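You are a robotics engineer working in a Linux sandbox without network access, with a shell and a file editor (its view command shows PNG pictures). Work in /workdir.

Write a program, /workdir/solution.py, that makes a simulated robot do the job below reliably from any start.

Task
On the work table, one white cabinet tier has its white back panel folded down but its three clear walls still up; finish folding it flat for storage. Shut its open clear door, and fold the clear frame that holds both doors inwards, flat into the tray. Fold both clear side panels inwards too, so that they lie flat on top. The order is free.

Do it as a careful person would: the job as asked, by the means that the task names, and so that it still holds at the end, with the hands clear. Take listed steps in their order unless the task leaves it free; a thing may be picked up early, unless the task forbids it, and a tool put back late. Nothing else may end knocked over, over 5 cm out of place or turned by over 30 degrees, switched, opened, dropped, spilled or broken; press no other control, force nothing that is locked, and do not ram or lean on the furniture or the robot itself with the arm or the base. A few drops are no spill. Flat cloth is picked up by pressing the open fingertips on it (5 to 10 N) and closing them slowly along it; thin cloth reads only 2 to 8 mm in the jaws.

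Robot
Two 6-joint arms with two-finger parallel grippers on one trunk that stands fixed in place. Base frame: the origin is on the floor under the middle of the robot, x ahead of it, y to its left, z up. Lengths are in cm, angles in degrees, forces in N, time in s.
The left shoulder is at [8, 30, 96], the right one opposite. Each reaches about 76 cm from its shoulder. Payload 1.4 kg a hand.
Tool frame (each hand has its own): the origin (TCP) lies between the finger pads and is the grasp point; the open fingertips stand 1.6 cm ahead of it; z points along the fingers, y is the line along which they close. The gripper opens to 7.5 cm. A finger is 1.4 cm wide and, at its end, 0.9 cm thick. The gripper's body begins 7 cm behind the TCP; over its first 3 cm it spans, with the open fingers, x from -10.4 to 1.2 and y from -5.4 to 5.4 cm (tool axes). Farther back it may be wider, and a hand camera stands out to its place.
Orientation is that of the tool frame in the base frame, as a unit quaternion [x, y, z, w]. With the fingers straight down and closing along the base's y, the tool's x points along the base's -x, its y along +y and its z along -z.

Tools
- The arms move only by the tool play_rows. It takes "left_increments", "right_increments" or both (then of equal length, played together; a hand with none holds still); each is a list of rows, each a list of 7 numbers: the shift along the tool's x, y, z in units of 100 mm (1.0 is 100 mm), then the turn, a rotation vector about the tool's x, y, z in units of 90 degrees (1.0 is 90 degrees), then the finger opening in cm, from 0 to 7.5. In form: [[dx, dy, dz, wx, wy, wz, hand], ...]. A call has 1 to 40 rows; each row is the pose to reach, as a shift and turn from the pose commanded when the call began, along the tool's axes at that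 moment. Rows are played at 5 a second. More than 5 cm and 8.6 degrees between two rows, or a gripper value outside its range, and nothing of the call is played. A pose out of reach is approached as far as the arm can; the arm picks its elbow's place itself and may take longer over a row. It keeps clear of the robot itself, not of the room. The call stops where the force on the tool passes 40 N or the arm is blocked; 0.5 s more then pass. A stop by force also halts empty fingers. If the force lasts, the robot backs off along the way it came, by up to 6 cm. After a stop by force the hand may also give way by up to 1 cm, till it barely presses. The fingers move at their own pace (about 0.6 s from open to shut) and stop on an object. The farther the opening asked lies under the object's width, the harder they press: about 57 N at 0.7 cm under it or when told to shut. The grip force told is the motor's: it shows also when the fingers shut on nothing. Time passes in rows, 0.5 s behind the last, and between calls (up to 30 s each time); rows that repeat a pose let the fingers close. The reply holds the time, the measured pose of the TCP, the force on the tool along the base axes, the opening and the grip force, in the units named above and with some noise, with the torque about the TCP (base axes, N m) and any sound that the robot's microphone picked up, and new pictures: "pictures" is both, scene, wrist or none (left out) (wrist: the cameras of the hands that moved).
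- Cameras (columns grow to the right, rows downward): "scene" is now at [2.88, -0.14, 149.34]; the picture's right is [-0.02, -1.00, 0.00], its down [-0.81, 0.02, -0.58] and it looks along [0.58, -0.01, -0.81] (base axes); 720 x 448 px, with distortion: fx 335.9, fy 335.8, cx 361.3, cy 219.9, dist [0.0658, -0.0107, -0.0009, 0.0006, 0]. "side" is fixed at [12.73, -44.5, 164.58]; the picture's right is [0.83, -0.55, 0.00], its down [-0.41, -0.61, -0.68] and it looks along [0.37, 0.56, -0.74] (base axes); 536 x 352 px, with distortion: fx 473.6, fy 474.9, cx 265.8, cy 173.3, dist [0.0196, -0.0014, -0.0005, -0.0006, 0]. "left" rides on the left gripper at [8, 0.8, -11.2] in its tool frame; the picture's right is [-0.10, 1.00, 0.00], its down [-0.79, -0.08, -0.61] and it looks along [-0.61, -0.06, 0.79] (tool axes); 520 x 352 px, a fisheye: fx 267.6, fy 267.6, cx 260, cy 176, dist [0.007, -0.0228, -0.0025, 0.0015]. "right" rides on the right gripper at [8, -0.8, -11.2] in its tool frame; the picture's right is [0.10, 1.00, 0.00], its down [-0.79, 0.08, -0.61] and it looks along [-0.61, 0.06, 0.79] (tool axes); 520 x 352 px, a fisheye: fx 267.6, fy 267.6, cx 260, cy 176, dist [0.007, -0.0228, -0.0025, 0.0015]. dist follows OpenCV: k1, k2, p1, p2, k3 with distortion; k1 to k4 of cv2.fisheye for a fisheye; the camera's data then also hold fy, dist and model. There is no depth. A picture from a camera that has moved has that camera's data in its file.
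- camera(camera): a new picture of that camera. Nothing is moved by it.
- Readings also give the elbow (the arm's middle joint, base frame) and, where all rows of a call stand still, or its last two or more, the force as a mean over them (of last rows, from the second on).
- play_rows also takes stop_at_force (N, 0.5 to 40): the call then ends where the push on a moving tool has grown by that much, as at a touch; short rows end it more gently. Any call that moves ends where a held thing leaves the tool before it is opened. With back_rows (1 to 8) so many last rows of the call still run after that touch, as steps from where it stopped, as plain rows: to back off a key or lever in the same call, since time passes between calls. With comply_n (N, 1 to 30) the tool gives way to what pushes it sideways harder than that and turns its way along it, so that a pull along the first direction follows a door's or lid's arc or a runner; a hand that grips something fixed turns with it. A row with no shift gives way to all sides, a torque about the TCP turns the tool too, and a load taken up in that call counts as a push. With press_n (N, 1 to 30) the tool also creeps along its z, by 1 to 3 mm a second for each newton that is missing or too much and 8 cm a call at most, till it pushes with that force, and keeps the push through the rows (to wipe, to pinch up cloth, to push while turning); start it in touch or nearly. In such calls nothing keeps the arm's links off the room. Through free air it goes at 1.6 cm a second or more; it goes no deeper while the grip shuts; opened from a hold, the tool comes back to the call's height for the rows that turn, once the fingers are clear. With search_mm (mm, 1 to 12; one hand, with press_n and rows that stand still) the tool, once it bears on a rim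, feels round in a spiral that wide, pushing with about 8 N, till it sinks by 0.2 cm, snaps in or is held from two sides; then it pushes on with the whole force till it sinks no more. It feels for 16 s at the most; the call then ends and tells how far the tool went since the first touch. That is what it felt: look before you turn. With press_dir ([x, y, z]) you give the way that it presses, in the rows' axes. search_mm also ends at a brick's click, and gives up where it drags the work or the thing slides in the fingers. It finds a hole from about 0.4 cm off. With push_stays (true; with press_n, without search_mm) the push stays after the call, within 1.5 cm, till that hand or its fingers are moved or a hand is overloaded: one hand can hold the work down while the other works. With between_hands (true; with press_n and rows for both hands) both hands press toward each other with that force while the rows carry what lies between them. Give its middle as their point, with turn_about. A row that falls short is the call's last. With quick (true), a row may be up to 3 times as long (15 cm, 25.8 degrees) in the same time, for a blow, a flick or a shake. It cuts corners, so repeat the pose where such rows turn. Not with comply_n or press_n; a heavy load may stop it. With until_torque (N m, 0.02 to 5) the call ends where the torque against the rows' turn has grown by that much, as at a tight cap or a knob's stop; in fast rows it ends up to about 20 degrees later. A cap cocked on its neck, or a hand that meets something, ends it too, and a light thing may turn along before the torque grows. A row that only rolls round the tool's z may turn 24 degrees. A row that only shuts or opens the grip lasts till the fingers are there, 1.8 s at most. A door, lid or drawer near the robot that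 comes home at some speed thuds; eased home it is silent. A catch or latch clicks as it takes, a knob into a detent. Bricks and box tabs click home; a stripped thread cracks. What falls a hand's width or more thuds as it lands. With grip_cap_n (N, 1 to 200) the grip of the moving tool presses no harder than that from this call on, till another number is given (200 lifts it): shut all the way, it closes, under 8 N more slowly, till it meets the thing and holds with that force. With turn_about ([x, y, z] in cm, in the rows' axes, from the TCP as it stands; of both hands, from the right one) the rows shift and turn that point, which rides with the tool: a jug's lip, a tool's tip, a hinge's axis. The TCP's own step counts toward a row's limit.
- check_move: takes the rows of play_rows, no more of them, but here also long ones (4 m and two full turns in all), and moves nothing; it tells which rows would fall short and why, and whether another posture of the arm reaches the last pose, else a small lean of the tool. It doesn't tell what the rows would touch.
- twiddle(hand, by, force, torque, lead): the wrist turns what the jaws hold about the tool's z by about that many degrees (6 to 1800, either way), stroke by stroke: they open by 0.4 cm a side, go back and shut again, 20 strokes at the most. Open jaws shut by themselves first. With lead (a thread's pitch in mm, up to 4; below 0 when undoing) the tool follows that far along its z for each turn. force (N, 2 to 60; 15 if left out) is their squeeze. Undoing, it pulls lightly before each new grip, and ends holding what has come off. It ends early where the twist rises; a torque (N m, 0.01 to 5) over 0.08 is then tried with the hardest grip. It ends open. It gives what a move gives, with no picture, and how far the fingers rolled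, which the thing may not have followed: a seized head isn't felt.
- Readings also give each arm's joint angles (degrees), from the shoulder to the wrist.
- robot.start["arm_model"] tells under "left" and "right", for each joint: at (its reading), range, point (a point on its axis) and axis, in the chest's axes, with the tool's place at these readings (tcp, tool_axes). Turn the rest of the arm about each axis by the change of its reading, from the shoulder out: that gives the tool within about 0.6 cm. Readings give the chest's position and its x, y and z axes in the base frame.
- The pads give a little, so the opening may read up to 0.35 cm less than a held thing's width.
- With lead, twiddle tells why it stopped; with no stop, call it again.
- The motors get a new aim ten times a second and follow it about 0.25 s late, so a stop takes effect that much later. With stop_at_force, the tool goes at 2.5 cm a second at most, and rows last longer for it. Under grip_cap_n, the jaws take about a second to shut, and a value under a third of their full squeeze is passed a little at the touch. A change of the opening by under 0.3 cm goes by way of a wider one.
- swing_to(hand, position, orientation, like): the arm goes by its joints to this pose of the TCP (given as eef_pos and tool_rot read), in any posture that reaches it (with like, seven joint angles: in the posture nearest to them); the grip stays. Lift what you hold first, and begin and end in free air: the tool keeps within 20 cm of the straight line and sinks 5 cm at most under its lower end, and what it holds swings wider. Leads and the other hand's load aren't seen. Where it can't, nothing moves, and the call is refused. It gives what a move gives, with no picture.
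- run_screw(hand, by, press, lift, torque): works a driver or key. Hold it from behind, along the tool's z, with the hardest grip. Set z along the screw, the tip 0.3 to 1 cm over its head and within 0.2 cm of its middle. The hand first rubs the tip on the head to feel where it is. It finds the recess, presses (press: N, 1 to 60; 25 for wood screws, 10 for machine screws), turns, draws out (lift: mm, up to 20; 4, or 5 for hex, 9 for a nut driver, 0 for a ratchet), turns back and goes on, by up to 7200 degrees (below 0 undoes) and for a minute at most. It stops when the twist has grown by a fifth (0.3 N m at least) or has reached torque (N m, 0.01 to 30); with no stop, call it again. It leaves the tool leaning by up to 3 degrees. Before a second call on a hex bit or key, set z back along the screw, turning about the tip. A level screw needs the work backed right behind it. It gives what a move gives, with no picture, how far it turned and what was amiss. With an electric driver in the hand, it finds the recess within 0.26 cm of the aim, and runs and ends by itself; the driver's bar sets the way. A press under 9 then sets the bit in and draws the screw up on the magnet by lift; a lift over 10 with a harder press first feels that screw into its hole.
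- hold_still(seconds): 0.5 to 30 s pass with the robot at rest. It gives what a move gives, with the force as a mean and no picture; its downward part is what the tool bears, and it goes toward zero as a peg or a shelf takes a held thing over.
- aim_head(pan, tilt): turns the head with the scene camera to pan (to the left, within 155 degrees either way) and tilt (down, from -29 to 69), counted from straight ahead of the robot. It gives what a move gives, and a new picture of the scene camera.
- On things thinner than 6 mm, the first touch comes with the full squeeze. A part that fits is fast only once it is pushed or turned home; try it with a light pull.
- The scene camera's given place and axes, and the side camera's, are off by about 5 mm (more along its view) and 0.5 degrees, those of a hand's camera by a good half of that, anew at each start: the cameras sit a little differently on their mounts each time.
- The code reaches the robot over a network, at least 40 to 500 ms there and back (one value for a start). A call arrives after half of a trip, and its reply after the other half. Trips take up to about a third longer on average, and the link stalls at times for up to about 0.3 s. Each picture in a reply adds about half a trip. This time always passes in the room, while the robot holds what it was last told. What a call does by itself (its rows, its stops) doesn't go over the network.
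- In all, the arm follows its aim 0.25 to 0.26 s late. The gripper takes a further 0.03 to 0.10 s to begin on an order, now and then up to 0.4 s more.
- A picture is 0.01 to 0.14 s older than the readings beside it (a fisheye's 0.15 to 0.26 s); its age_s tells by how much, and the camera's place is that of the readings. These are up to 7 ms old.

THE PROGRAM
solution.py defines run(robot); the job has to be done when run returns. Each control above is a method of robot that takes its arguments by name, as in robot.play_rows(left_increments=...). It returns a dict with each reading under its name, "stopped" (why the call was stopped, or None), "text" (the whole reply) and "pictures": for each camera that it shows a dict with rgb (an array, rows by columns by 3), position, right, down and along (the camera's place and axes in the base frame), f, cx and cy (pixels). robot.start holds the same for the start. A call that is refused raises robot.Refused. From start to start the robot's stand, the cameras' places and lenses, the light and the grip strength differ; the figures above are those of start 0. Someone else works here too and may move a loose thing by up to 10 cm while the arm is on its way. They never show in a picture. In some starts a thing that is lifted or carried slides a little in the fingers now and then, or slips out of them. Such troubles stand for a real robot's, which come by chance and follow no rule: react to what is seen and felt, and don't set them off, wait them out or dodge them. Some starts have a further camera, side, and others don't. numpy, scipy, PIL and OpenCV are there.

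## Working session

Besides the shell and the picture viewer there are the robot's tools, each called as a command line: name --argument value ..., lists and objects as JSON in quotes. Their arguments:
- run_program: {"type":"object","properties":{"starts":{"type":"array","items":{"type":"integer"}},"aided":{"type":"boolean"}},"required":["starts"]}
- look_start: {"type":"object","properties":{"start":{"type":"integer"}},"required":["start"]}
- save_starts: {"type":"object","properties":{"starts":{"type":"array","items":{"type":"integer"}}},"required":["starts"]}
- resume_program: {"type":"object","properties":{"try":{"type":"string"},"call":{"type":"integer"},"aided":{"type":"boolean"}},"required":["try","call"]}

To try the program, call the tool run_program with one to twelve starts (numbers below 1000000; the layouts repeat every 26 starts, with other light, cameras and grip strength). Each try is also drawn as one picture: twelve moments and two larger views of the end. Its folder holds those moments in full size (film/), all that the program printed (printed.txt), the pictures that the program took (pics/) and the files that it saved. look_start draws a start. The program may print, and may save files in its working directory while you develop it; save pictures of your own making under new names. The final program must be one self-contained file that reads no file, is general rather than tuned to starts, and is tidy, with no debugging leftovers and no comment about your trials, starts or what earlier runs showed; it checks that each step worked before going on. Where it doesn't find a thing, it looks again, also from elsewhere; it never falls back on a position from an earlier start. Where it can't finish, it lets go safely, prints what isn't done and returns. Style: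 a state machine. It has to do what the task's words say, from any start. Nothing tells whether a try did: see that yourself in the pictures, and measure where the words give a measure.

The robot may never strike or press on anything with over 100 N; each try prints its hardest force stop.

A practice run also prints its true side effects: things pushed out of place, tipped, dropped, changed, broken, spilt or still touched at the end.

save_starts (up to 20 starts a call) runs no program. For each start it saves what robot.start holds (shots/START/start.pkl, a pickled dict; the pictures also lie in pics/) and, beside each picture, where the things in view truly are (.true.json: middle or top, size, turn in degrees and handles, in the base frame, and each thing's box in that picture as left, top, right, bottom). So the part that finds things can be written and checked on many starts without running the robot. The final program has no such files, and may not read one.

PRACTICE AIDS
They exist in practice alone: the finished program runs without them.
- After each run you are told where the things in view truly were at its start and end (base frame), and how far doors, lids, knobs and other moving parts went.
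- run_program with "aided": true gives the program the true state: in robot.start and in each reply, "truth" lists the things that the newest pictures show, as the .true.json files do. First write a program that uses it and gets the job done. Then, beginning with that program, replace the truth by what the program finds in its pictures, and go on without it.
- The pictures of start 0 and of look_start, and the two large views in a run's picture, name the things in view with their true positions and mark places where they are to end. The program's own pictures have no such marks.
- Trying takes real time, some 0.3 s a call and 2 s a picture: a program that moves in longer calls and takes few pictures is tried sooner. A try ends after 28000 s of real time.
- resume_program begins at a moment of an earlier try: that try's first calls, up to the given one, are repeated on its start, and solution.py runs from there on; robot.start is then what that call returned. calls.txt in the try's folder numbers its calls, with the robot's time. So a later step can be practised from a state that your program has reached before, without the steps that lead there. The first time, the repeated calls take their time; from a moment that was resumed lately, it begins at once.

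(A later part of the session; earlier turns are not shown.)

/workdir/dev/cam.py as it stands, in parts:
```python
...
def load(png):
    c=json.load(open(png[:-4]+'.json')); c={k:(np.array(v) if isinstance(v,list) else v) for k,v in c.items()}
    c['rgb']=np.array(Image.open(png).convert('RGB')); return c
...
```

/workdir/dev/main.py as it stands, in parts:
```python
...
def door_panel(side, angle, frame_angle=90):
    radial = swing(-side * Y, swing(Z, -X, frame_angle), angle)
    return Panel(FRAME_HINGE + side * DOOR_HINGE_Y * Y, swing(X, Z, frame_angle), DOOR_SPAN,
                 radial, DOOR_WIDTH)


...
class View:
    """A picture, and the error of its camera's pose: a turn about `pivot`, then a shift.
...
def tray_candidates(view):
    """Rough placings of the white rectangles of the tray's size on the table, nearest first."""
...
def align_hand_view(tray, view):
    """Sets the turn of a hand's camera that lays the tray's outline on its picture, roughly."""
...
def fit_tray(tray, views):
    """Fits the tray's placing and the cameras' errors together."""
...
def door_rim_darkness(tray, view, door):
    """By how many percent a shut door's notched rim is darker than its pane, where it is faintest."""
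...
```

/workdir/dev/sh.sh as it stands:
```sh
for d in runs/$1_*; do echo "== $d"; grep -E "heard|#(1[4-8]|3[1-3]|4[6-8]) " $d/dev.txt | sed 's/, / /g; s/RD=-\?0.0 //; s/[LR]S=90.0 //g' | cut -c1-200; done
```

```bash
cd /workdir; for d in runs/014_*; do echo "== $d"; grep -vE " [lr] 3 t .* op 0.0" $d/dev.txt | sed 's/, / /g; s/RD=-\?0.0 //; s/[LR]S=90.0 //g; s/lag \[[^]]*\]//' | cut -c1-190; done
```

```text
== runs/014_start0
survey [70.68  0.04  0.  ] sup [0.97 0.64 0.7 ] {1: 50.5} {1: 90.5 -1: 90.0} False False | LD=50.0 FR=90.0 piv [50.4 0.0]
-> LOWER_BY_DOOR
survey [77.28  0.55  1.14] sup [0.98 0.61 0.63] {1: 50.5} {1: 90.0 -1: 89.0} False False | LD=49.9 FR=90.0 piv [57.2 0.2]
-> LOWER_BY_DOOR
  #24 r 9 t 56.5 [44.45 6.83 82.65]  F [-1.7 0.6 3.1] op 7.5  LD=49.9 FR=90.0 piv [57.2 0.2]
  #25 r 3 t 63.0 [44.88 6.4 82.6]  F [0.4 0.7 1.7] op 0.45  LD=39.0 FR=90.0 piv [57.1 0.2]
  #26 r 40 t 71.9 [63.3 7.09 89.85]  F [2.8 1.5 -0.1] op 0.44  LD=40.9 FR=0.7 piv [57.2 0.3]
  #27 r 6 t 74.0 [64.16 7.46 89.79]  F [-11.7 -4.5 0.5] op 0.45  LD=41.2 FR=-0.0 piv [57.8 0.7]
  #28 r 40 t 83.0 [61.58 2.15 80.32]  F [7.3 5.5 -3.3] op 4.97  LD=3.8 FR=-0.0 piv [57.8 0.7]
  #29 r 21 t 88.1 [60.03 -1.1 83.29]  F [6.2 1.7 -2.1] op 4.98 ['heard: click'] LD=-0.0 FR=-0.0 piv [57.7 0.4]
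  #32 r 11 t 94.2 [32.04 -4.38 99.43]  F [0.1 -0.8 -3.6] op 4.98  LD=-0.0 FR=-0.0 piv [57.7 0.4]
  #33 r 12 t 98.4 [28.9 -32.92 99.99]  F [-1.7 0.4 -2.5] op 0.0  LD=-0.0 FR=-0.0 piv [57.7 0.4]
survey [77.89  0.77  0.78] sup [0.99 0.64 0.61] {} {1: 89.5 -1: 89.0} True False | LD=-0.0 FR=-0.0 piv [57.7 0.4]
-> LOWER_LEFT
  #42 l 10 t 114.1 [64.3 23.09 95.31]  F [-3.7 1.5 0.4] op 2.44  LD=-0.0 FR=-0.0 piv [57.7 0.4]
  #43 l 3 t 116.7 [64.29 23.34 95.22]  F [-3.5 -0.2 -0.4] op 0.56  LD=-0.0 FR=-0.0 LS=88.4 piv [57.7 0.4]
  #44 l 40 t 125.7 [64.48 8.73 81.27]  F [8.4 -6.0 1.1] op 7.01  LD=-0.0 FR=-0.0 LS=7.0 piv [57.7 0.5]
  #45 l 34 t 133.4 [61.21 5.44 83.6]  F [6.2 -3.5 -1.2] op 7.04 ['heard: thud'] LD=-0.0 FR=-0.0 LS=-0.0 piv [57.7 0.5]
  #47 l 12 t 138.2 [32.67 8.0 100.5]  F [3.5 -3.4 3.0] op 7.04  LD=-0.0 FR=-0.0 LS=-0.0 piv [57.7 0.5]
  #48 l 11 t 142.1 [29.27 32.89 100.34]  F [-1.4 -0.6 -1.8] op 0.0  LD=-0.0 FR=-0.0 LS=-0.0 piv [57.7 0.5]
survey [77.88  0.82  0.73] sup [1.   0.64 0.62] {} {-1: 89.0} True False | LD=-0.0 FR=-0.0 LS=-0.0 piv [57.7 0.5]
-> LOWER_RIGHT
  #59 r 10 t 159.8 [64.77 -21.79 94.63]  F [-5.6 -2.3 0.3] op 2.5  LD=-0.0 FR=-0.0 LS=-0.0 piv [57.7 0.5]
  #60 r 3 t 162.4 [64.82 -21.89 94.64]  F [0.2 -1.3 1.2] op 0.64  LD=-0.0 FR=-0.0 LS=-0.0 RS=87.4 piv [57.7 0.5]
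  #61 r 40 t 171.4 [64.62 -7.53 80.53]  F [6.3 3.5 0.6] op 6.98  LD=-0.0 FR=-0.0 LS=-0.0 RS=6.1 piv [57.8 0.4]
  #62 r 34 t 179.1 [60.94 -4.61 83.04]  F [9.0 6.5 -2.2] op 6.98 ['heard: thud'] LD=-0.0 FR=-0.0 LS=-0.0 RS=-0.0 piv [57.7 0.4]
  #65 r 12 t 185.4 [32.48 -7.14 100.1]  F [2.4 2.5 0.8] op 6.98  LD=-0.0 FR=-0.0 LS=-0.0 RS=-0.0 piv [57.7 0.4]
  #66 r 11 t 189.4 [28.91 -33.07 99.72]  F [-2.0 1.1 -2.4] op 0.0  LD=-0.0 FR=-0.0 LS=-0.0 RS=-0.0 piv [57.7 0.4]
survey [77.86  0.76  0.81] sup [1.   0.64 0.6 ] {} {} True False | LD=-0.0 FR=-0.0 LS=-0.0 RS=-0.0 piv [57.7 0.4]
-> DONE
== runs/014_start1
survey [65.56 -5.4   0.11] sup [0.98 0.67 0.67] {1: 50.5} {1: 89.5 -1: 89.0} False False | LD=50.0 FR=90.0 piv [45.4 -5.0]
-> LOWER_BY_DOOR
survey [ 66.01 -11.94   1.24] sup [0.96 0.62 0.73] {1: 51.5} {1: 90.0 -1: 90.0} False False | LD=50.6 FR=90.0 LS=89.9 piv [45.8 -12.0]
-> LOWER_BY_DOOR
  #23 r 9 t 51.1 [33.38 -5.8 82.51]  F [0.0 -0.5 2.9] op 7.52  LD=49.2 FR=90.0 piv [45.8 -12.0]
  #24 r 3 t 57.6 [33.85 -6.11 82.54]  F [-0.3 -0.6 0.2] op 0.43  LD=37.6 FR=89.8 piv [45.8 -12.0]
  #25 r 40 t 66.3 [51.85 -5.68 89.1]  F [-7.2 -1.8 -0.7] op 0.43  LD=39.0 FR=-0.0 piv [45.9 -11.8]
  #26 r 6 t 68.2 [53.01 -5.25 89.2]  F [-7.4 -2.0 0.5] op 0.46  LD=39.5 FR=-0.0 piv [47.0 -11.3]
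  #27 r 40 t 77.0 [50.59 -10.45 80.27]  F [3.5 2.6 -2.1] op 4.95  LD=3.8 FR=-0.0 piv [47.0 -11.3]
  #28 r 21 t 81.9 [49.24 -13.67 83.58]  F [5.5 -0.2 -4.0] op 4.95 ['heard: click'] LD=-0.0 FR=-0.0 piv [47.0 -11.4]
  #31 r 8 t 86.7 [32.18 -16.89 99.69]  F [0.6 -2.5 -4.0] op 4.95  LD=-0.0 FR=-0.0 piv [47.0 -11.4]
  #32 r 9 t 90.0 [29.34 -32.67 100.06]  F [-2.2 1.2 -2.4] op 0.0  LD=-0.0 FR=-0.0 piv [47.0 -11.4]
survey [ 67.19 -11.64   0.27] sup [0.99 0.63 0.72] {} {1: 90.5 -1: 90.0} True True | LD=-0.0 FR=-0.0 piv [47.0 -11.4]
-> LOWER_LEFT
  #42 l 10 t 102.6 [53.64 11.35 94.17]  F [-4.2 2.8 -1.3] op 2.48  LD=-0.0 FR=-0.0 LS=89.6 piv [47.0 -11.4]
  #43 l 3 t 105.6 [53.58 11.28 94.16]  F [-4.9 3.9 0.2] op 0.6  LD=-0.0 FR=-0.0 LS=86.7 piv [47.0 -11.5]
  #44 l 40 t 114.3 [53.4 -3.52 79.89]  F [-0.8 2.8 1.6] op 6.97  LD=-0.0 FR=-0.0 LS=3.0 piv [47.0 -11.4]
  #45 l 34 t 121.9 [50.0 -6.56 82.5]  F [2.6 -1.1 -1.1] op 6.96 ['heard: thud'] LD=-0.0 FR=-0.0 LS=-0.0 piv [47.0 -11.4]
  #47 l 9 t 125.6 [32.34 -4.11 99.63]  F [3.4 -6.9 2.0] op 6.96  LD=-0.0 FR=-0.0 LS=-0.0 piv [47.0 -11.4]
  #48 l 15 t 130.1 [28.84 32.92 99.64]  F [-1.9 -0.3 -1.2] op 0.02  LD=-0.0 FR=-0.0 LS=-0.0 piv [47.0 -11.4]
survey [ 67.09 -11.66   0.41] sup [0.99 0.61 0.73] {} {-1: 90.0} True True | LD=-0.0 FR=-0.0 LS=-0.0 piv [47.0 -11.4]
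-> LOWER_RIGHT
  #57 r 10 t 143.9 [53.82 -34.42 95.01]  F [0.7 0.3 0.6] op 2.47  LD=-0.0 FR=-0.0 LS=-0.0 piv [47.0 -11.4]
  #58 r 3 t 146.7 [53.8 -34.49 95.0]  F [0.3 -0.5 0.9] op 0.59  LD=-0.0 FR=-0.0 LS=-0.0 RS=88.7 piv [47.0 -11.4]
  #59 r 40 t 155.4 [53.47 -19.94 80.6]  F [2.5 1.2 1.9] op 6.96  LD=-0.0 FR=-0.0 LS=-0.0 RS=7.7 piv [46.9 -11.5]
  #60 r 31 t 162.4 [50.59 -16.64 83.37]  F [2.9 1.2 -2.4] op 6.96  LD=-0.0 FR=-0.0 LS=-0.0 RS=-0.0 piv [46.9 -11.5]
  #63 r 9 t 167.4 [32.05 -19.46 100.41]  F [0.6 1.5 0.5] op 6.96  LD=-0.0 FR=-0.0 LS=-0.0 RS=-0.0 piv [46.9 -11.5]
  #64 r 9 t 171.1 [28.72 -33.05 99.92]  F [-1.9 0.9 -2.8] op 0.0  LD=-0.0 FR=-0.0 LS=-0.0 RS=-0.0 piv [46.9 -11.5]
survey [ 67.09 -11.67   0.5 ] sup [1.   0.62 0.71] {} {} True True | LD=-0.0 FR=-0.0 LS=-0.0 RS=-0.0 piv [46.9 -11.5]
-> DONE
== runs/014_start2
survey [65.3   0.13  0.44] sup [0.94 0.64 0.67] {1: 50.5} {1: 90.5 -1: 89.0} False False | LD=50.0 FR=90.0 piv [45.4 0.0]
-> LOWER_BY_DOOR
survey [65.97  5.96 -1.49] sup [0.94 0.65 0.64] {1: 50.0} {1: 89.5 -1: 89.5} False False | LD=50.0 FR=90.0 RS=89.9 piv [46.1 6.3]
-> LOWER_BY_DOOR
  #22 r 9 t 51.1 [33.22 13.69 82.19]  F [1.6 2.0 -0.9] op 7.48  LD=50.0 FR=90.0 RS=89.9 piv [46.1 6.3]
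  #23 r 3 t 57.5 [33.45 13.48 82.2]  F [0.5 2.0 -0.8] op 0.47  LD=40.1 FR=90.0 piv [46.1 6.4]
  #24 r 40 t 66.4 [51.99 13.01 90.07]  F [-7.1 -4.8 2.9] op 0.47 ['heard: thud'] LD=40.9 FR=-0.0 piv [46.3 6.6]
  #25 r 6 t 68.4 [52.86 13.54 90.08]  F [-8.2 -5.8 0.8] op 0.43  LD=41.0 FR=-0.0 piv [47.0 7.2]
  #26 r 40 t 77.2 [50.23 8.32 80.79]  F [4.5 3.2 -3.1] op 4.96  LD=3.8 FR=-0.0 piv [47.0 7.2]
  #27 r 22 t 82.5 [48.54 4.97 83.41]  F [3.6 2.9 -2.5] op 4.96 ['heard: click'] LD=-0.0 FR=-0.0 piv [46.9 6.9]
  #30 r 8 t 87.8 [31.71 1.65 100.28]  F [0.1 -3.4 -1.7] op 4.96  LD=-0.0 FR=-0.0 piv [46.9 6.9]
  #31 r 14 t 92.2 [28.76 -33.08 99.86]  F [-1.9 1.7 -0.9] op 0.01  LD=-0.0 FR=-0.0 piv [46.9 6.9]
survey [66.82  6.25 -2.39] sup [0.92 0.7  0.61] {} {1: 90.0 -1: 90.0} True True | LD=-0.0 FR=-0.0 piv [46.9 6.9]
-> LOWER_LEFT
  #39 l 10 t 105.1 [54.31 29.53 95.17]  F [2.0 1.1 1.9] op 2.5  LD=-0.0 FR=-0.0 piv [46.9 6.9]
  #40 l 3 t 108.3 [54.31 29.38 94.98]  F [-2.2 0.7 0.3] op 0.59  LD=-0.0 FR=-0.0 LS=88.3 piv [46.9 6.9]
  #41 l 40 t 117.1 [53.64 15.16 81.36]  F [0.7 0.1 2.7] op 6.95  LD=-0.0 FR=-0.0 LS=9.6 piv [46.9 6.9]
  #42 l 31 t 124.2 [50.85 11.71 83.78]  F [2.8 -0.8 -1.4] op 6.96 ['heard: thud'] LD=-0.0 FR=-0.0 LS=-0.0 piv [46.9 6.9]
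  #44 l 9 t 128.1 [32.22 14.43 100.3]  F [2.0 -1.6 1.3] op 6.96  LD=-0.0 FR=-0.0 LS=-0.0 piv [46.9 6.9]
  #45 l 9 t 131.6 [28.76 33.05 99.9]  F [-0.9 -0.4 -1.9] op 0.0  LD=-0.0 FR=-0.0 LS=-0.0 piv [46.9 6.9]
survey [66.78  6.16 -2.3 ] sup [0.99 0.67 0.61] {} {-1: 89.5} True True | LD=-0.0 FR=-0.0 LS=-0.0 piv [46.9 6.9]
-> LOWER_RIGHT
  #55 r 10 t 146.9 [51.76 -15.73 94.37]  F [-3.7 -2.8 -0.3] op 2.48  LD=-0.0 FR=-0.0 LS=-0.0 RS=89.8 piv [46.9 6.9]
  #56 r 3 t 149.5 [51.78 -15.69 94.44]  F [-2.7 -2.2 -0.1] op 0.61  LD=-0.0 FR=-0.0 LS=-0.0 RS=86.8 piv [46.9 6.9]
  #57 r 40 t 158.4 [52.28 -1.56 80.9]  F [-1.7 -3.5 1.0] op 6.96  LD=-0.0 FR=-0.0 LS=-0.0 RS=8.0 piv [46.9 6.9]
  #58 r 33 t 165.8 [49.01 1.84 82.88]  F [-1.1 -3.1 -1.6] op 6.97 ['heard: thud'] LD=-0.0 FR=-0.0 LS=-0.0 RS=-0.0 piv [46.9 6.9]
  #61 r 9 t 171.3 [31.84 -0.63 99.92]  F [1.2 -1.5 -0.1] op 6.97  LD=-0.0 FR=-0.0 LS=-0.0 RS=-0.0 piv [46.9 6.9]
  #62 r 13 t 175.6 [28.52 -32.88 99.76]  F [-0.9 -0.3 -0.8] op 0.0  LD=-0.0 FR=-0.0 LS=-0.0 RS=-0.0 piv [46.9 6.9]
survey [66.76  6.16 -2.36] sup [1.   0.69 0.62] {} {} True True | LD=-0.0 FR=-0.0 LS=-0.0 RS=-0.0 piv [46.9 6.9]
-> DONE
```

```bash
cd /workdir; sed -n '/^def door_rim_darkness/,/^# ---.*the arms/p' dev/main.py; cat > dev/t23.py <<'EOF'
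import sys,pickle,glob; sys.path.insert(0,'dev')
from main import *
np.set_printoptions(precision=1, suppress=True, linewidth=200)
for f in sorted(glob.glob('runs/01*/log.pkl')):
    L=pickle.load(open(f,'rb')); out=[]
    for st,piv,vs in L:
        if len(vs)<3 or piv is None: continue
        V=[View(p,t) for p,t in vs]
        t0=fit_tray(tray_candidates(View(vs[0][0]))[0],[V[0]])
        for v in V[1:]: align_hand_view(t0,v)
        t=fit_tray(t0,V)
        d=np.array([[door_rim_darkness(t,V[0],door_panel(s,0,a)) for s in (1,-1)] for a in (0,90)])
        out.append('%s%s'%('U' if st.get('door frame',0)>45 else 'D',d.ravel()))
    print(f[5:-8],piv[:2],' '.join(out))
EOF
python3 dev/t23.py
```

```text
def door_rim_darkness(tray, view, door):
    """By how many percent a shut door's notched rim is darker than its pane, where it is faintest."""
    slack_along, slack_across = (grid.reshape(-1, 1) for grid in np.meshgrid(*[np.linspace(-0.45, 0.45, 7)] * 2))

    def light(along, depth):
        points = door.point((NOTCH_AT + along + slack_along)[..., None],
                            (DOOR_HINGE_Y - depth + slack_across)[..., None])
        return sample(view.light, view.project(tray.to_base(points)))

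    darkness = []
    for low, high in ((-6.5, -2.5), (-1, 1), (2.5, 4.5), (4.5, 6.8)):
        along = np.linspace(low, high, 12)
        depth = np.sqrt(np.maximum(NOTCH_RADIUS ** 2 - along ** 2, 0.75 ** 2))
        beside = light(along, depth + 1.2)
        if low < 0 < high:
            beside = np.minimum(beside, light(along, depth - 1.3))
        darkness.append(np.median(1 - light(along, depth) / beside, axis=1))
    return 100 * np.nan_to_num(np.min(darkness, axis=0)).max()


def doors_lie_shut(tray, view):
    """Whether both doors show shut in a flat frame, and more clearly than either in a standing one."""
    lying, upright = ([door_rim_darkness(tray, view, door_panel(side, 0, frame_angle))
                       for side in (LEFT, RIGHT)] for frame_angle in (0, 90))
    return min(lying) > max(1.2, *upright)


# ---------------------------------------------------------------- the arms
010_start10 [45.3, -5.3] U[-0.8 -3.4 -0.4  4.5] U[-1.1  0.8  3.7  4.5] D[ 2.8  3.4 -0.2 -0.4] D[ 3.2  3.7 -0.3 -0.4] D[ 2.9  3.  -0.4 -0.7]
010_start3 [50.3, -0.8] U[-0.1 -1.3  0.   3.8] U[-2.1 -1.3  3.6  3.8] D[ 3.1  3.  -2.8 -2.8] D[ 3.1  3.  -2.2 -3.1] D[ 2.8  3.8 -2.5 -3.7]
011_start3 [52.0, 0.4] U[-0.1 -1.4  0.1  3.8] D[ 2.6  2.9 -2.5 -1.2] D[ 2.6  3.1 -1.9 -1.5] D[ 2.5  3.  -2.  -1.1]
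011_start33 [45.3, -5.1] U[-0.2 -3.6 -0.1  5.7] D[ 3.8  4.  -0.  -0.2] D[ 3.8  3.7  0.5 -0.4] D[ 3.5  3.9 -0.2 -0.7]
011_start7 [45.3, -5.0] U[-0.9 -2.2 -0.5  3.2] D[ 2.5  3.4  0.6 -0.6] D[ 2.5  3.4  0.5 -0.7] D[ 2.8  3.5  0.5 -1. ]
012_start3 [51.9, 0.5] U[-0.2 -1.   0.1  3.8] D[ 2.8  4.2 -2.8 -1.5] D[ 2.7  3.7 -2.9 -1. ] D[ 2.8  3.3 -2.6 -1. ]
012_start33 [45.2, -5.2] U[-0.  -2.6 -0.3  5.4] D[ 3.7  3.6  0.3 -0.2] D[ 3.6  3.3  0.7 -0.3] D[ 3.6  3.5  0.4 -0.8]
012_start7 [45.4, -5.0] U[-1.  -2.2 -0.6  3.1] D[ 2.7  3.7  0.5 -0.6] D[ 2.8  3.5  0.3 -0.7] D[ 2.8  3.5  0.4 -1.3]
013_start0 [51.0, 0.2] U[-0.4 -3.7 -0.   7.5] U[-0.3 -3.7  0.2  6.8] D[ 5.4  5.5 -4.5 -2.8] D[ 5.4  5.8 -4.2 -2.9] D[ 5.1  6.  -3.7 -2.9] D[ 5.4  5.4 -3.9 -3.2]
013_start1 [47.8, -5.6] U[-0.4 -1.3 -0.9  6.4] U[-0.6 -1.5 -0.8  6. ] D[ 5.   5.   0.  -0.5] D[ 5.5  5.2 -0.6 -0.5] D[ 4.9  5.1 -0.5 -0.4] D[ 4.4  4.3  1.3 -0.7] D[ 4.5  4.   1.2 -1.7]
013_start2 [45.4, 0.1] U[-0.2 -0.6  0.2  6.9] D[ 4.2  4.4 -3.3 -3.1] D[ 4.3  4.1 -2.8 -3.2] D[ 4.   4.4 -2.8 -3.4]
014_start0 [57.7, 0.4] U[-0.3 -3.8  0.   6.7] U[ 0.1  2.2 -0.   5.7] D[4.7 5.3 3.7 5.4] D[4.5 5.1 3.3 5. ] D[3.5 6.3 2.8 5.4]
014_start1 [46.9, -11.5] U[-0.4 -2.1 -1.   6.8] U[-0.6 -1.2 -0.5  5. ] D[ 4.2  4.6 -0.1 -0.7] D[ 5.2  4.1 -0.2 -0.8] D[ 5.   4.1  0.2 -2.7]
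014_start2 [46.9, 6.9] U[-0.2 -0.7  0.2  6.8] U[ 1.9 -0.8 -0.1  6.3] D[ 3.9  4.8 -0.1  0.8] D[ 4.1  4.8 -2.3  0.9] D[ 3.9  4.9 -2.7  0.4]
```

```bash
cd /workdir; cp dev/main.py solution.py; python3 -m pyflakes solution.py 2>&1 | head; awk 'length>110' solution.py; grep -nE "truth|open\(|pickle|import " solution.py
```

```text
python3.13: No module named pyflakes
    slack_along, slack_across = (grid.reshape(-1, 1) for grid in np.meshgrid(*[np.linspace(-0.45, 0.45, 7)] * 2))
                raise Interrupted(f"the {self.name} hand stopped: {self.reading['stopped'] or 'out of reach'}")
            if np.linalg.norm(tray.origin - self.tray.origin) < 25 if self.tray else standing_sides(tray, [view]):
7:from collections import Counter
8:from contextlib import suppress
9:from dataclasses import dataclass, replace
10:from enum import Enum, auto
12:import cv2
13:import numpy as np
14:from scipy.optimize import least_squares
15:from scipy.spatial.transform import Rotation
```

run_program --starts '[101,102,103,104,105,106]' --aided false

```text
start 101: the program ran to its end; ended at 145 s after 54 calls; force stops 0; side effects: none; picture: runs/015_start101/film.png
truly, at the start (base frame, cm): base tier left door middle [37.4, 14.6, 87.1], turned to 50.0 degrees (shut 0.0, open 150.0); base tier door frame middle [45.4, 0.0, 84.6], turned to 90.0 degrees (shut 0.0, open 90.0); base tier left side panel middle [65.5, 23.5, 87.2], turned to 90.0 degrees (shut 0.0, open 90.0); base tier right side panel middle [65.5, -23.5, 87.2], turned to 90.0 degrees (shut 0.0, open 90.0); base tier right door middle [45.4, -10.9, 87.1], turned to 0.0 degrees (shut 0.0, open 150.0); base tier front snap bead middle [45.6, 0.0, 96.7], slid to 0.0 (shut 0.0, open 0.4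); base tier right snap bead middle [65.5, -23.3, 96.7], slid to 0.0 (shut 0.0, open 0.4); base tier left snap bead middle [65.5, 23.3, 96.7], slid to 0.0 (shut 0.0, open 0.4)
truly, at the end (base frame, cm): base tier left door middle [57.0, 10.6, 76.8], turned to -0.0 degrees (shut 0.0, open 150.0); base tier door frame middle [54.5, -0.3, 76.8], turned to -0.0 degrees (shut 0.0, open 90.0); base tier left side panel middle [66.9, 13.9, 77.9], turned to -0.0 degrees (shut 0.0, open 90.0); base tier right side panel middle [66.7, -14.6, 77.9], turned to -0.0 degrees (shut 0.0, open 90.0); base tier right door middle [56.9, -11.2, 76.8], turned to -0.0 degrees (shut 0.0, open 150.0)
truly, parts that move: base tier left door turns from 0 (shut) to 150 (open) degrees: 50 at the start, -0 to 50 on the way, -0 at the end; base tier door frame turns from 0 (shut) to 90 (open) degrees: 90 at the start, -0 to 90 on the way, -0 at the end; base tier left side panel turns from 0 (shut) to 90 (open) degrees: 90 at the start, -0 to 90 on the way, -0 at the end; base tier right side panel turns from 0 (shut) to 90 (open) degrees: 90 at the start, -0 to 90 on the way, -0 at the end; base tier right door turns from 0 (shut) to 150 (open) degrees: 0 at the start, 0 to 0 on the way, -0 at the end; base tier front snap bead slides from 0 (shut) to 4 (open) mm: 0 at the start, 0 to 0 on the way, 0 at the end; base tier right snap bead slides from 0 (shut) to 4 (open) mm: 0 at the start, 0 to 0 on the way, 0 at the end; base tier left snap bead slides from 0 (shut) to 4 (open) mm: 0 at the start, 0 to 0 on the way, 0 at the end
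The tier is folded flat.

start 102: the program ran to its end; ended at 159 s after 54 calls; force stops 0; side effects: none; picture: runs/015_start102/film.png
truly, at the start (base frame, cm): base tier left door middle [37.4, 14.6, 87.1], turned to 50.0 degrees (shut 0.0, open 150.0); base tier door frame middle [45.4, 0.0, 84.6], turned to 90.0 degrees (shut 0.0, open 90.0); base tier left side panel middle [65.5, 23.5, 87.2], turned to 90.0 degrees (shut 0.0, open 90.0); base tier right side panel middle [65.5, -23.5, 87.2], turned to 90.0 degrees (shut 0.0, open 90.0); base tier right door middle [45.4, -10.9, 87.1], turned to 0.0 degrees (shut 0.0, open 150.0); base tier front snap bead middle [45.6, 0.0, 96.7], slid to 0.0 (shut 0.0, open 0.4); base tier right snap bead middle [65.5, -23.3, 96.7], slid to 0.0 (shut 0.0, open 0.4); base tier left snap bead middle [65.5, 23.3, 96.7], slid to 0.0 (shut 0.0, open 0.4)
truly, at the end (base frame, cm): base tier left door middle [57.5, 10.9, 76.8], turned to -0.0 degrees (shut 0.0, open 150.0); base tier door frame middle [54.9, 0.0, 76.8], turned to -0.0 degrees (shut 0.0, open 90.0); base tier left side panel middle [67.4, 14.1, 77.9], turned to -0.0 degrees (shut 0.0, open 90.0); base tier right side panel middle [67.0, -14.4, 77.9], turned to -0.0 degrees (shut 0.0, open 90.0); base tier right door middle [57.3, -10.9, 76.8], turned to -0.0 degrees (shut 0.0, open 150.0)
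truly, parts that move: base tier left door turns from 0 (shut) to 150 (open) degrees: 50 at the start, -0 to 50 on the way, -0 at the end; base tier door frame turns from 0 (shut) to 90 (open) degrees: 90 at the start, -0 to 90 on the way, -0 at the end; base tier left side panel turns from 0 (shut) to 90 (open) degrees: 90 at the start, -0 to 90 on the way, -0 at the end; base tier right side panel turns from 0 (shut) to 90 (open) degrees: 90 at the start, -0 to 90 on the way, -0 at the end; base tier right door turns from 0 (shut) to 150 (open) degrees: 0 at the start, 0 to 0 on the way, -0 at the end; base tier front snap bead slides from 0 (shut) to 4 (open) mm: 0 at the start, 0 to 0 on the way, 0 at the end; base tier right snap bead slides from 0 (shut) to 4 (open) mm: 0 at the start, 0 to 0 on the way, 0 at the end; base tier left snap bead slides from 0 (shut) to 4 (open) mm: 0 at the start, 0 to 0 on the way, 0 at the end
The tier is folded flat.

start 103: the program ran to its end; ended at 143 s after 54 calls; force stops 0; side effects: none; picture: runs/015_start103/film.png
truly, at the start (base frame, cm): base tier left door middle [37.4, 14.6, 87.1], turned to 50.0 degrees (shut 0.0, open 150.0); base tier door frame middle [45.4, 0.0, 84.6], turned to 90.0 degrees (shut 0.0, open 90.0); base tier left side panel middle [65.5, 23.5, 87.2], turned to 90.0 degrees (shut 0.0, open 90.0); base tier right side panel middle [65.5, -23.5, 87.2], turned to 90.0 degrees (shut 0.0, open 90.0); base tier right door middle [45.4, -10.9, 87.1], turned to 0.0 degrees (shut 0.0, open 150.0); base tier front snap bead middle [45.6, 0.0, 96.7], slid to 0.0 (shut 0.0, open 0.4); base tier left snap bead middle [65.5, 23.3, 96.7], slid to 0.0 (shut 0.0, open 0.4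); base tier right snap bead middle [65.5, -23.3, 96.7], slid to 0.0 (shut 0.0, open 0.4)
truly, at the end (base frame, cm): base tier left door middle [56.8, 11.4, 76.8], turned to -0.0 degrees (shut 0.0, open 150.0); base tier door frame middle [54.1, 0.5, 76.8], turned to -0.0 degrees (shut 0.0, open 90.0); base tier left side panel middle [66.6, 14.5, 77.9], turned to -0.0 degrees (shut 0.0, open 90.0); base tier right side panel middle [66.2, -13.9, 77.9], turned to -0.0 degrees (shut 0.0, open 90.0); base tier right door middle [56.4, -10.4, 76.8], turned to -0.0 degrees (shut 0.0, open 150.0)
truly, parts that move: base tier left door turns from 0 (shut) to 150 (open) degrees: 50 at the start, -0 to 50 on the way, -0 at the end; base tier door frame turns from 0 (shut) to 90 (open) degrees: 90 at the start, -0 to 90 on the way, -0 at the end; base tier left side panel turns from 0 (shut) to 90 (open) degrees: 90 at the start, -0 to 90 on the way, -0 at the end; base tier right side panel turns from 0 (shut) to 90 (open) degrees: 90 at the start, -0 to 90 on the way, -0 at the end; base tier right door turns from 0 (shut) to 150 (open) degrees: 0 at the start, 0 to 0 on the way, -0 at the end; base tier front snap bead slides from 0 (shut) to 4 (open) mm: 0 at the start, 0 to 0 on the way, 0 at the end; base tier left snap bead slides from 0 (shut) to 4 (open) mm: 0 at the start, 0 to 0 on the way, 0 at the end; base tier right snap bead slides from 0 (shut) to 4 (open) mm: 0 at the start, 0 to 0 on the way, 0 at the end
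The tier is folded flat.

start 104: the program ran to its end; ended at 167 s after 59 calls; force stops 0; side effects: none; picture: runs/015_start104/film.png
truly, at the start (base frame, cm): base tier left door middle [42.4, 14.6, 87.1], turned to 50.0 degrees (shut 0.0, open 150.0); base tier door frame middle [50.4, 0.0, 84.6], turned to 90.0 degrees (shut 0.0, open 90.0); base tier left side panel middle [70.5, 23.5, 87.2], turned to 90.0 degrees (shut 0.0, open 90.0); base tier right side panel middle [70.5, -23.5, 87.2], turned to 90.0 degrees (shut 0.0, open 90.0); base tier right door middle [50.4, -10.9, 87.1], turned to 0.0 degrees (shut 0.0, open 150.0); base tier left snap bead middle [70.5, 23.3, 96.7], slid to 0.0 (shut 0.0, open 0.4); base tier right snap bead middle [70.5, -23.3, 96.7], slid to 0.0 (shut 0.0, open 0.4); base tier front snap bead middle [50.6, 0.0, 96.7], slid to 0.0 (shut 0.0, open 0.4); base tier back snap bead middle [70.7, 0.0, 76.6], slid to 0.0 (shut 0.0, open 0.4)
truly, at the end (base frame, cm): base tier left door middle [61.0, 10.8, 76.8], turned to -0.0 degrees (shut 0.0, open 150.0); base tier door frame middle [58.5, -0.1, 76.8], turned to -0.0 degrees (shut 0.0, open 90.0); base tier left side panel middle [70.8, 14.1, 77.9], turned to -0.0 degrees (shut 0.0, open 90.0); base tier right side panel middle [70.8, -14.3, 77.9], turned to -0.0 degrees (shut 0.0, open 90.0); base tier right door middle [61.0, -11.0, 76.8], turned to -0.0 degrees (shut 0.0, open 150.0)
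truly, parts that move: base tier left door turns from 0 (shut) to 150 (open) degrees: 50 at the start, -0 to 50 on the way, -0 at the end; base tier door frame turns from 0 (shut) to 90 (open) degrees: 90 at the start, -0 to 90 on the way, -0 at the end; base tier left side panel turns from 0 (shut) to 90 (open) degrees: 90 at the start, -0 to 90 on the way, -0 at the end; base tier right side panel turns from 0 (shut) to 90 (open) degrees: 90 at the start, -0 to 90 on the way, -0 at the end; base tier right door turns from 0 (shut) to 150 (open) degrees: 0 at the start, 0 to 0 on the way, -0 at the end; base tier left snap bead slides from 0 (shut) to 4 (open) mm: 0 at the start, 0 to 0 on the way, 0 at the end; base tier right snap bead slides from 0 (shut) to 4 (open) mm: 0 at the start, 0 to 0 on the way, 0 at the end; base tier front snap bead slides from 0 (shut) to 4 (open) mm: 0 at the start, 0 to 0 on the way, 0 at the end
LOWER_RIGHT: the right hand stopped: out of reach
The tier is folded flat.

start 105: the program ran to its end; ended at 170 s after 56 calls; force stops 0; side effects: none; picture: runs/015_start105/film.png
truly, at the start (base frame, cm): base tier left door middle [37.4, 9.6, 87.1], turned to 50.0 degrees (shut 0.0, open 150.0); base tier door frame middle [45.4, -5.0, 84.6], turned to 90.0 degrees (shut 0.0, open 90.0); base tier left side panel middle [65.5, 18.5, 87.2], turned to 90.0 degrees (shut 0.0, open 90.0); base tier right side panel middle [65.5, -28.5, 87.2], turned to 90.0 degrees (shut 0.0, open 90.0); base tier right door middle [45.4, -15.9, 87.1], turned to 0.0 degrees (shut 0.0, open 150.0); base tier left snap bead middle [65.5, 18.3, 96.7], slid to 0.0 (shut 0.0, open 0.4); base tier front snap bead middle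 [45.6, -5.0, 96.7], slid to 0.0 (shut 0.0, open 0.4); next tier right door middle [81.2, 41.1, 76.8], turned to -0.0 degrees (shut 0.0, open 150.0); base tier back snap bead middle [65.7, -5.0, 76.6], slid to 0.0 (shut 0.0, open 0.4); base tier middle [65.5, -5.0, 76.9], turned -90.0 degrees
truly, at the end (base frame, cm): base tier left door middle [56.6, 6.3, 76.8], turned to -0.0 degrees (shut 0.0, open 150.0); base tier door frame middle [54.0, -4.6, 76.8], turned to -0.0 degrees (shut 0.0, open 90.0); base tier left side panel middle [66.5, 9.5, 77.9], turned to -0.0 degrees (shut 0.0, open 90.0); base tier right side panel middle [66.1, -19.0, 77.9], turned to -0.0 degrees (shut 0.0, open 90.0); base tier right door middle [56.3, -15.6, 76.8], turned to -0.0 degrees (shut 0.0, open 150.0)
truly, parts that move: base tier left door turns from 0 (shut) to 150 (open) degrees: 50 at the start, -0 to 50 on the way, -0 at the end; base tier door frame turns from 0 (shut) to 90 (open) degrees: 90 at the start, -0 to 90 on the way, -0 at the end; base tier left side panel turns from 0 (shut) to 90 (open) degrees: 90 at the start, -0 to 90 on the way, -0 at the end; base tier right side panel turns from 0 (shut) to 90 (open) degrees: 90 at the start, -0 to 90 on the way, -0 at the end; base tier right door turns from 0 (shut) to 150 (open) degrees: 0 at the start, 0 to 0 on the way, -0 at the end; base tier left snap bead slides from 0 (shut) to 4 (open) mm: 0 at the start, 0 to 0 on the way, 0 at the end; base tier front snap bead slides from 0 (shut) to 4 (open) mm: 0 at the start, 0 to 0 on the way, 0 at the end; next tier right door turns from 0 (shut) to 150 (open) degrees: -0 at the start, -0 to -0 on the way, -0 at the end
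The tier is folded flat.

start 106: the program ran to its end; ended at 147 s after 55 calls; force stops 0; side effects: none; picture: runs/015_start106/film.png
truly, at the start (base frame, cm): base tier left door middle [37.4, 14.6, 87.1], turned to 50.0 degrees (shut 0.0, open 150.0); base tier door frame middle [45.4, 0.0, 84.6], turned to 90.0 degrees (shut 0.0, open 90.0); base tier left side panel middle [65.5, 23.5, 87.2], turned to 90.0 degrees (shut 0.0, open 90.0); base tier right side panel middle [65.5, -23.5, 87.2], turned to 90.0 degrees (shut 0.0, open 90.0); base tier right door middle [45.4, -10.9, 87.1], turned to 0.0 degrees (shut 0.0, open 150.0); base tier front snap bead middle [45.6, 0.0, 96.7], slid to 0.0 (shut 0.0, open 0.4); base tier right snap bead middle [65.5, -23.3, 96.7], slid to 0.0 (shut 0.0, open 0.4); base tier left snap bead middle [65.5, 23.3, 96.7], slid to 0.0 (shut 0.0, open 0.4)
truly, at the end (base frame, cm): base tier left door middle [56.6, 11.3, 76.8], turned to -0.0 degrees (shut 0.0, open 150.0); base tier door frame middle [54.0, 0.4, 76.8], turned to -0.0 degrees (shut 0.0, open 90.0); base tier left side panel middle [66.5, 14.5, 77.9], turned to -0.0 degrees (shut 0.0, open 90.0); base tier right side panel middle [66.1, -13.9, 77.9], turned to -0.0 degrees (shut 0.0, open 90.0); base tier right door middle [56.4, -10.5, 76.8], turned to -0.0 degrees (shut 0.0, open 150.0)
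truly, parts that move: base tier left door turns from 0 (shut) to 150 (open) degrees: 50 at the start, -0 to 50 on the way, -0 at the end; base tier door frame turns from 0 (shut) to 90 (open) degrees: 90 at the start, -0 to 90 on the way, -0 at the end; base tier left side panel turns from 0 (shut) to 90 (open) degrees: 90 at the start, -0 to 90 on the way, -0 at the end; base tier right side panel turns from 0 (shut) to 90 (open) degrees: 90 at the start, -0 to 90 on the way, -0 at the end; base tier right door turns from 0 (shut) to 150 (open) degrees: 0 at the start, 0 to 0 on the way, -0 at the end; base tier front snap bead slides from 0 (shut) to 4 (open) mm: 0 at the start, 0 to 0 on the way, 0 at the end; base tier right snap bead slides from 0 (shut) to 4 (open) mm: 0 at the start, 0 to 0 on the way, 0 at the end; base tier left snap bead slides from 0 (shut) to 4 (open) mm: 0 at the start, 0 to 0 on the way, 0 at the end
The tier is folded flat.
```

```bash
cd /workdir; ls runs/015_start104; sed -n 36,62p runs/015_start104/calls.txt; cat runs/015_start104/printed.txt
```

```text
calls.txt
film
film.png
pics
printed.txt
solution.py
36 114.2 s play_rows
37 115.7 s play_rows
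38 117.1 s hold_still
39 117.5 s camera
40 118.9 s camera
41 119.5 s camera
42 121.3 s check_move
43 124.0 s play_rows
44 124.5 s camera
45 130.0 s play_rows
46 132.8 s play_rows
47 141.7 s play_rows
48 148.2 s play_rows
49 150.4 s play_rows
50 150.8 s check_move
51 153.1 s play_rows
52 154.5 s aim_head
53 156.2 s play_rows
54 158.9 s play_rows
55 162.8 s play_rows
56 164.2 s hold_still
57 164.6 s camera
58 166.2 s camera
59 166.7 s camera
LOWER_RIGHT: the right hand stopped: out of reach
The tier is folded flat.
```

View /workdir/runs/015_start104/film.png

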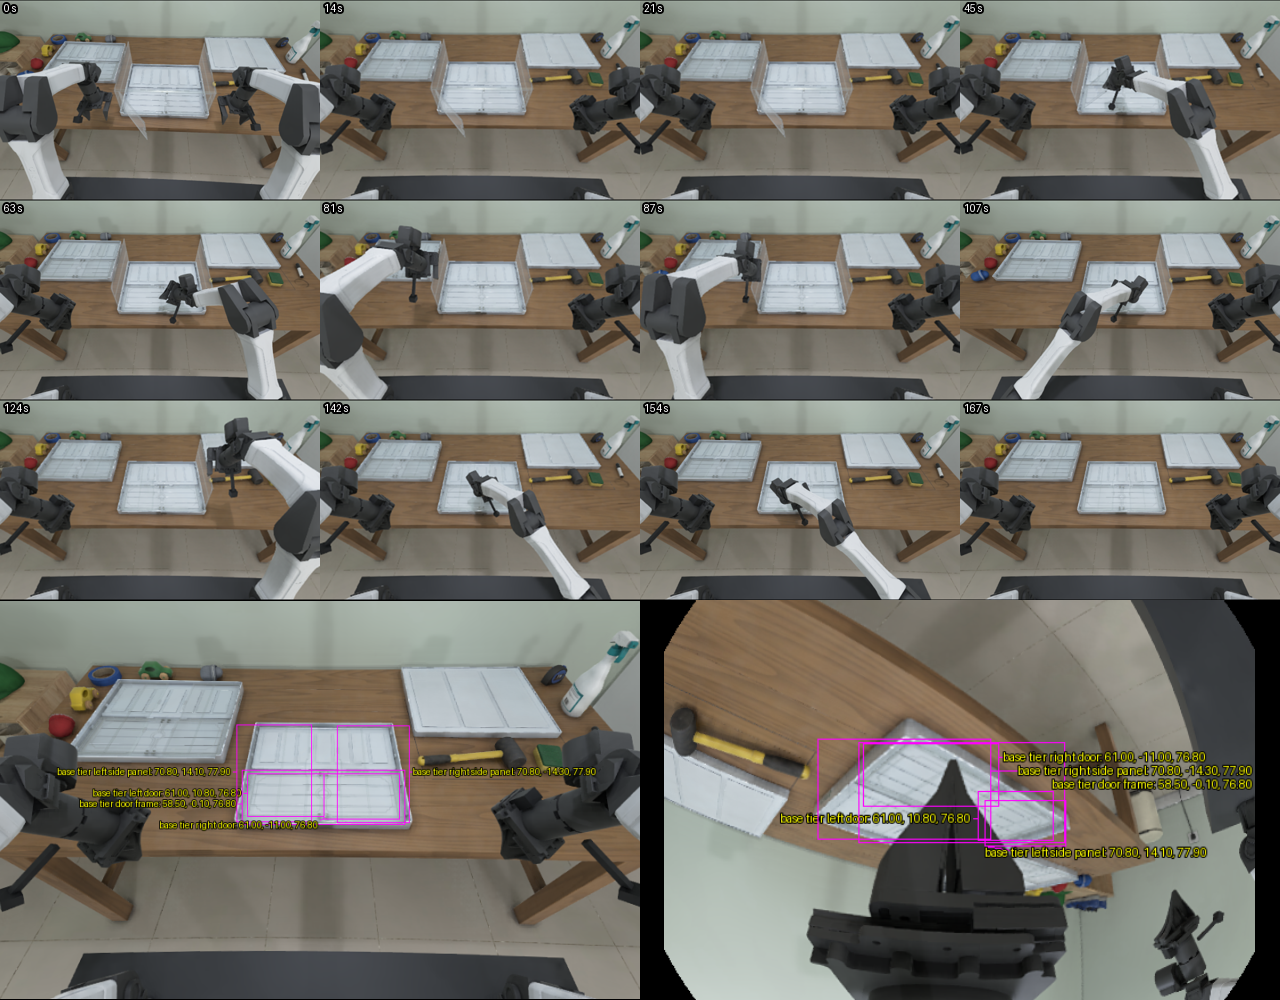

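```bash
cd /workdir; cat > solution.py <<'EOF'
def run(robot):
    print(robot.start["text"])
EOF
```

```text
(no output)
```

resume_program --try "015_start104" --call 48

```text
start 104: the program ran to its end; ended at 146 s after 0 calls; force stops 0; side effects: base door r is still touched; picture: runs/016_start104/film.png
truly, at the start (base frame, cm): base tier left door middle [42.4, 14.6, 87.1], turned to 50.0 degrees (shut 0.0, open 150.0); base tier door frame middle [50.4, 0.0, 84.6], turned to 90.0 degrees (shut 0.0, open 90.0); base tier left side panel middle [70.5, 23.5, 87.2], turned to 90.0 degrees (shut 0.0, open 90.0); base tier right side panel middle [70.5, -23.5, 87.2], turned to 90.0 degrees (shut 0.0, open 90.0); base tier right door middle [50.4, -10.9, 87.1], turned to 0.0 degrees (shut 0.0, open 150.0); base tier left snap bead middle [70.5, 23.3, 96.7], slid to 0.0 (shut 0.0, open 0.4); base tier right snap bead middle [70.5, -23.3, 96.7], slid to 0.0 (shut 0.0, open 0.4); base tier front snap bead middle [50.6, 0.0, 96.7], slid to 0.0 (shut 0.0, open 0.4); base tier back snap bead middle [70.7, 0.0, 76.6], slid to 0.0 (shut 0.0, open 0.4)
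truly, at the end (base frame, cm): base tier left door middle [61.0, 10.7, 76.8], turned to -0.0 degrees (shut 0.0, open 150.0); base tier door frame middle [58.5, -0.2, 76.8], turned to -0.0 degrees (shut 0.0, open 90.0); base tier left side panel middle [70.8, 14.1, 77.9], turned to -0.0 degrees (shut 0.0, open 90.0); base tier right side panel middle [70.8, -14.4, 77.9], turned to -0.0 degrees (shut 0.0, open 90.0); base tier right door middle [61.0, -11.1, 76.8], turned to -0.0 degrees (shut 0.0, open 150.0); base tier right snap bead middle [70.8, -4.9, 77.7], slid to 0.0 (shut 0.0, open 0.4); base tier front snap bead middle [70.5, -0.2, 76.6], slid to 0.0 (shut 0.0, open 0.4); base tier back snap bead middle [71.0, -0.2, 76.6], slid to 0.0 (shut 0.0, open 0.4); base tier middle [70.8, -0.2, 76.9], turned -90.0 degrees; base tier back panel middle [81.1, -0.2, 76.8], turned to -0.0 degrees (shut 0.0, open 90.0)
truly, parts that move: base tier left door turns from 0 (shut) to 150 (open) degrees: 50 at the start, -0 to 50 on the way, -0 at the end; base tier door frame turns from 0 (shut) to 90 (open) degrees: 90 at the start, -0 to 90 on the way, -0 at the end; base tier left side panel turns from 0 (shut) to 90 (open) degrees: 90 at the start, -0 to 90 on the way, -0 at the end; base tier right side panel turns from 0 (shut) to 90 (open) degrees: 90 at the start, -0 to 90 on the way, -0 at the end; base tier right door turns from 0 (shut) to 150 (open) degrees: 0 at the start, 0 to 0 on the way, -0 at the end; base tier left snap bead slides from 0 (shut) to 4 (open) mm: 0 at the start, 0 to 0 on the way, 0 at the end; base tier right snap bead slides from 0 (shut) to 4 (open) mm: 0 at the start, 0 to 0 on the way, 0 at the end; base tier front snap bead slides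 from 0 (shut) to 4 (open) mm: 0 at the start, 0 to 0 on the way, 0 at the end
time: 145.8
left_eef_pos: [28.84, 33.23, 100.06]
left_tool_rot: [0.334, 0.914, -0.059, 0.221]
left_force: [0.8, -0.5, -0.5]
left_wrist_torque: [-0.02, -0.06, 0.01]
left_opening: 0.0
left_gripper_force: 39.0
left_joint angles: [-14.0, -19.9, 0.0, 116.6, 65.2, 70.3, -51.0]
left_elbow: [-0.68, 28.42, 120.83]
right_eef_pos: [56.39, -6.09, 81.27]
right_tool_rot: [-0.097, 0.897, -0.308, 0.302]
right_force: [-3.1, -2.5, 2.1]
right_wrist_torque: [-0.12, -0.03, 0.0]
right_opening: 6.97
right_gripper_force: 0.1
right_joint angles: [37.5, 83.1, 0.0, 16.5, 64.7, 139.4, 18.0]
right_elbow: [28.64, -12.56, 99.18]
right hand out of reach, approached as far as the arm can: row 28 (row 28: the arm can't take that pose from this posture; short by 0.3 cm and 0.0 degrees)
right joints allow a turn about the tool's z of: [100.0, 0.0]
chest position: [0.01, -0.01, 96.0]
chest axes: [[1.0, 0.0, 0.0], [0.0, 1.0, 0.0], [0.0, 0.0, 1.0]]
head pan, tilt: [0.0, 51.9]
```

```bash
cd /workdir; cp dev/main.py solution.py
```

```text
(no output)
```

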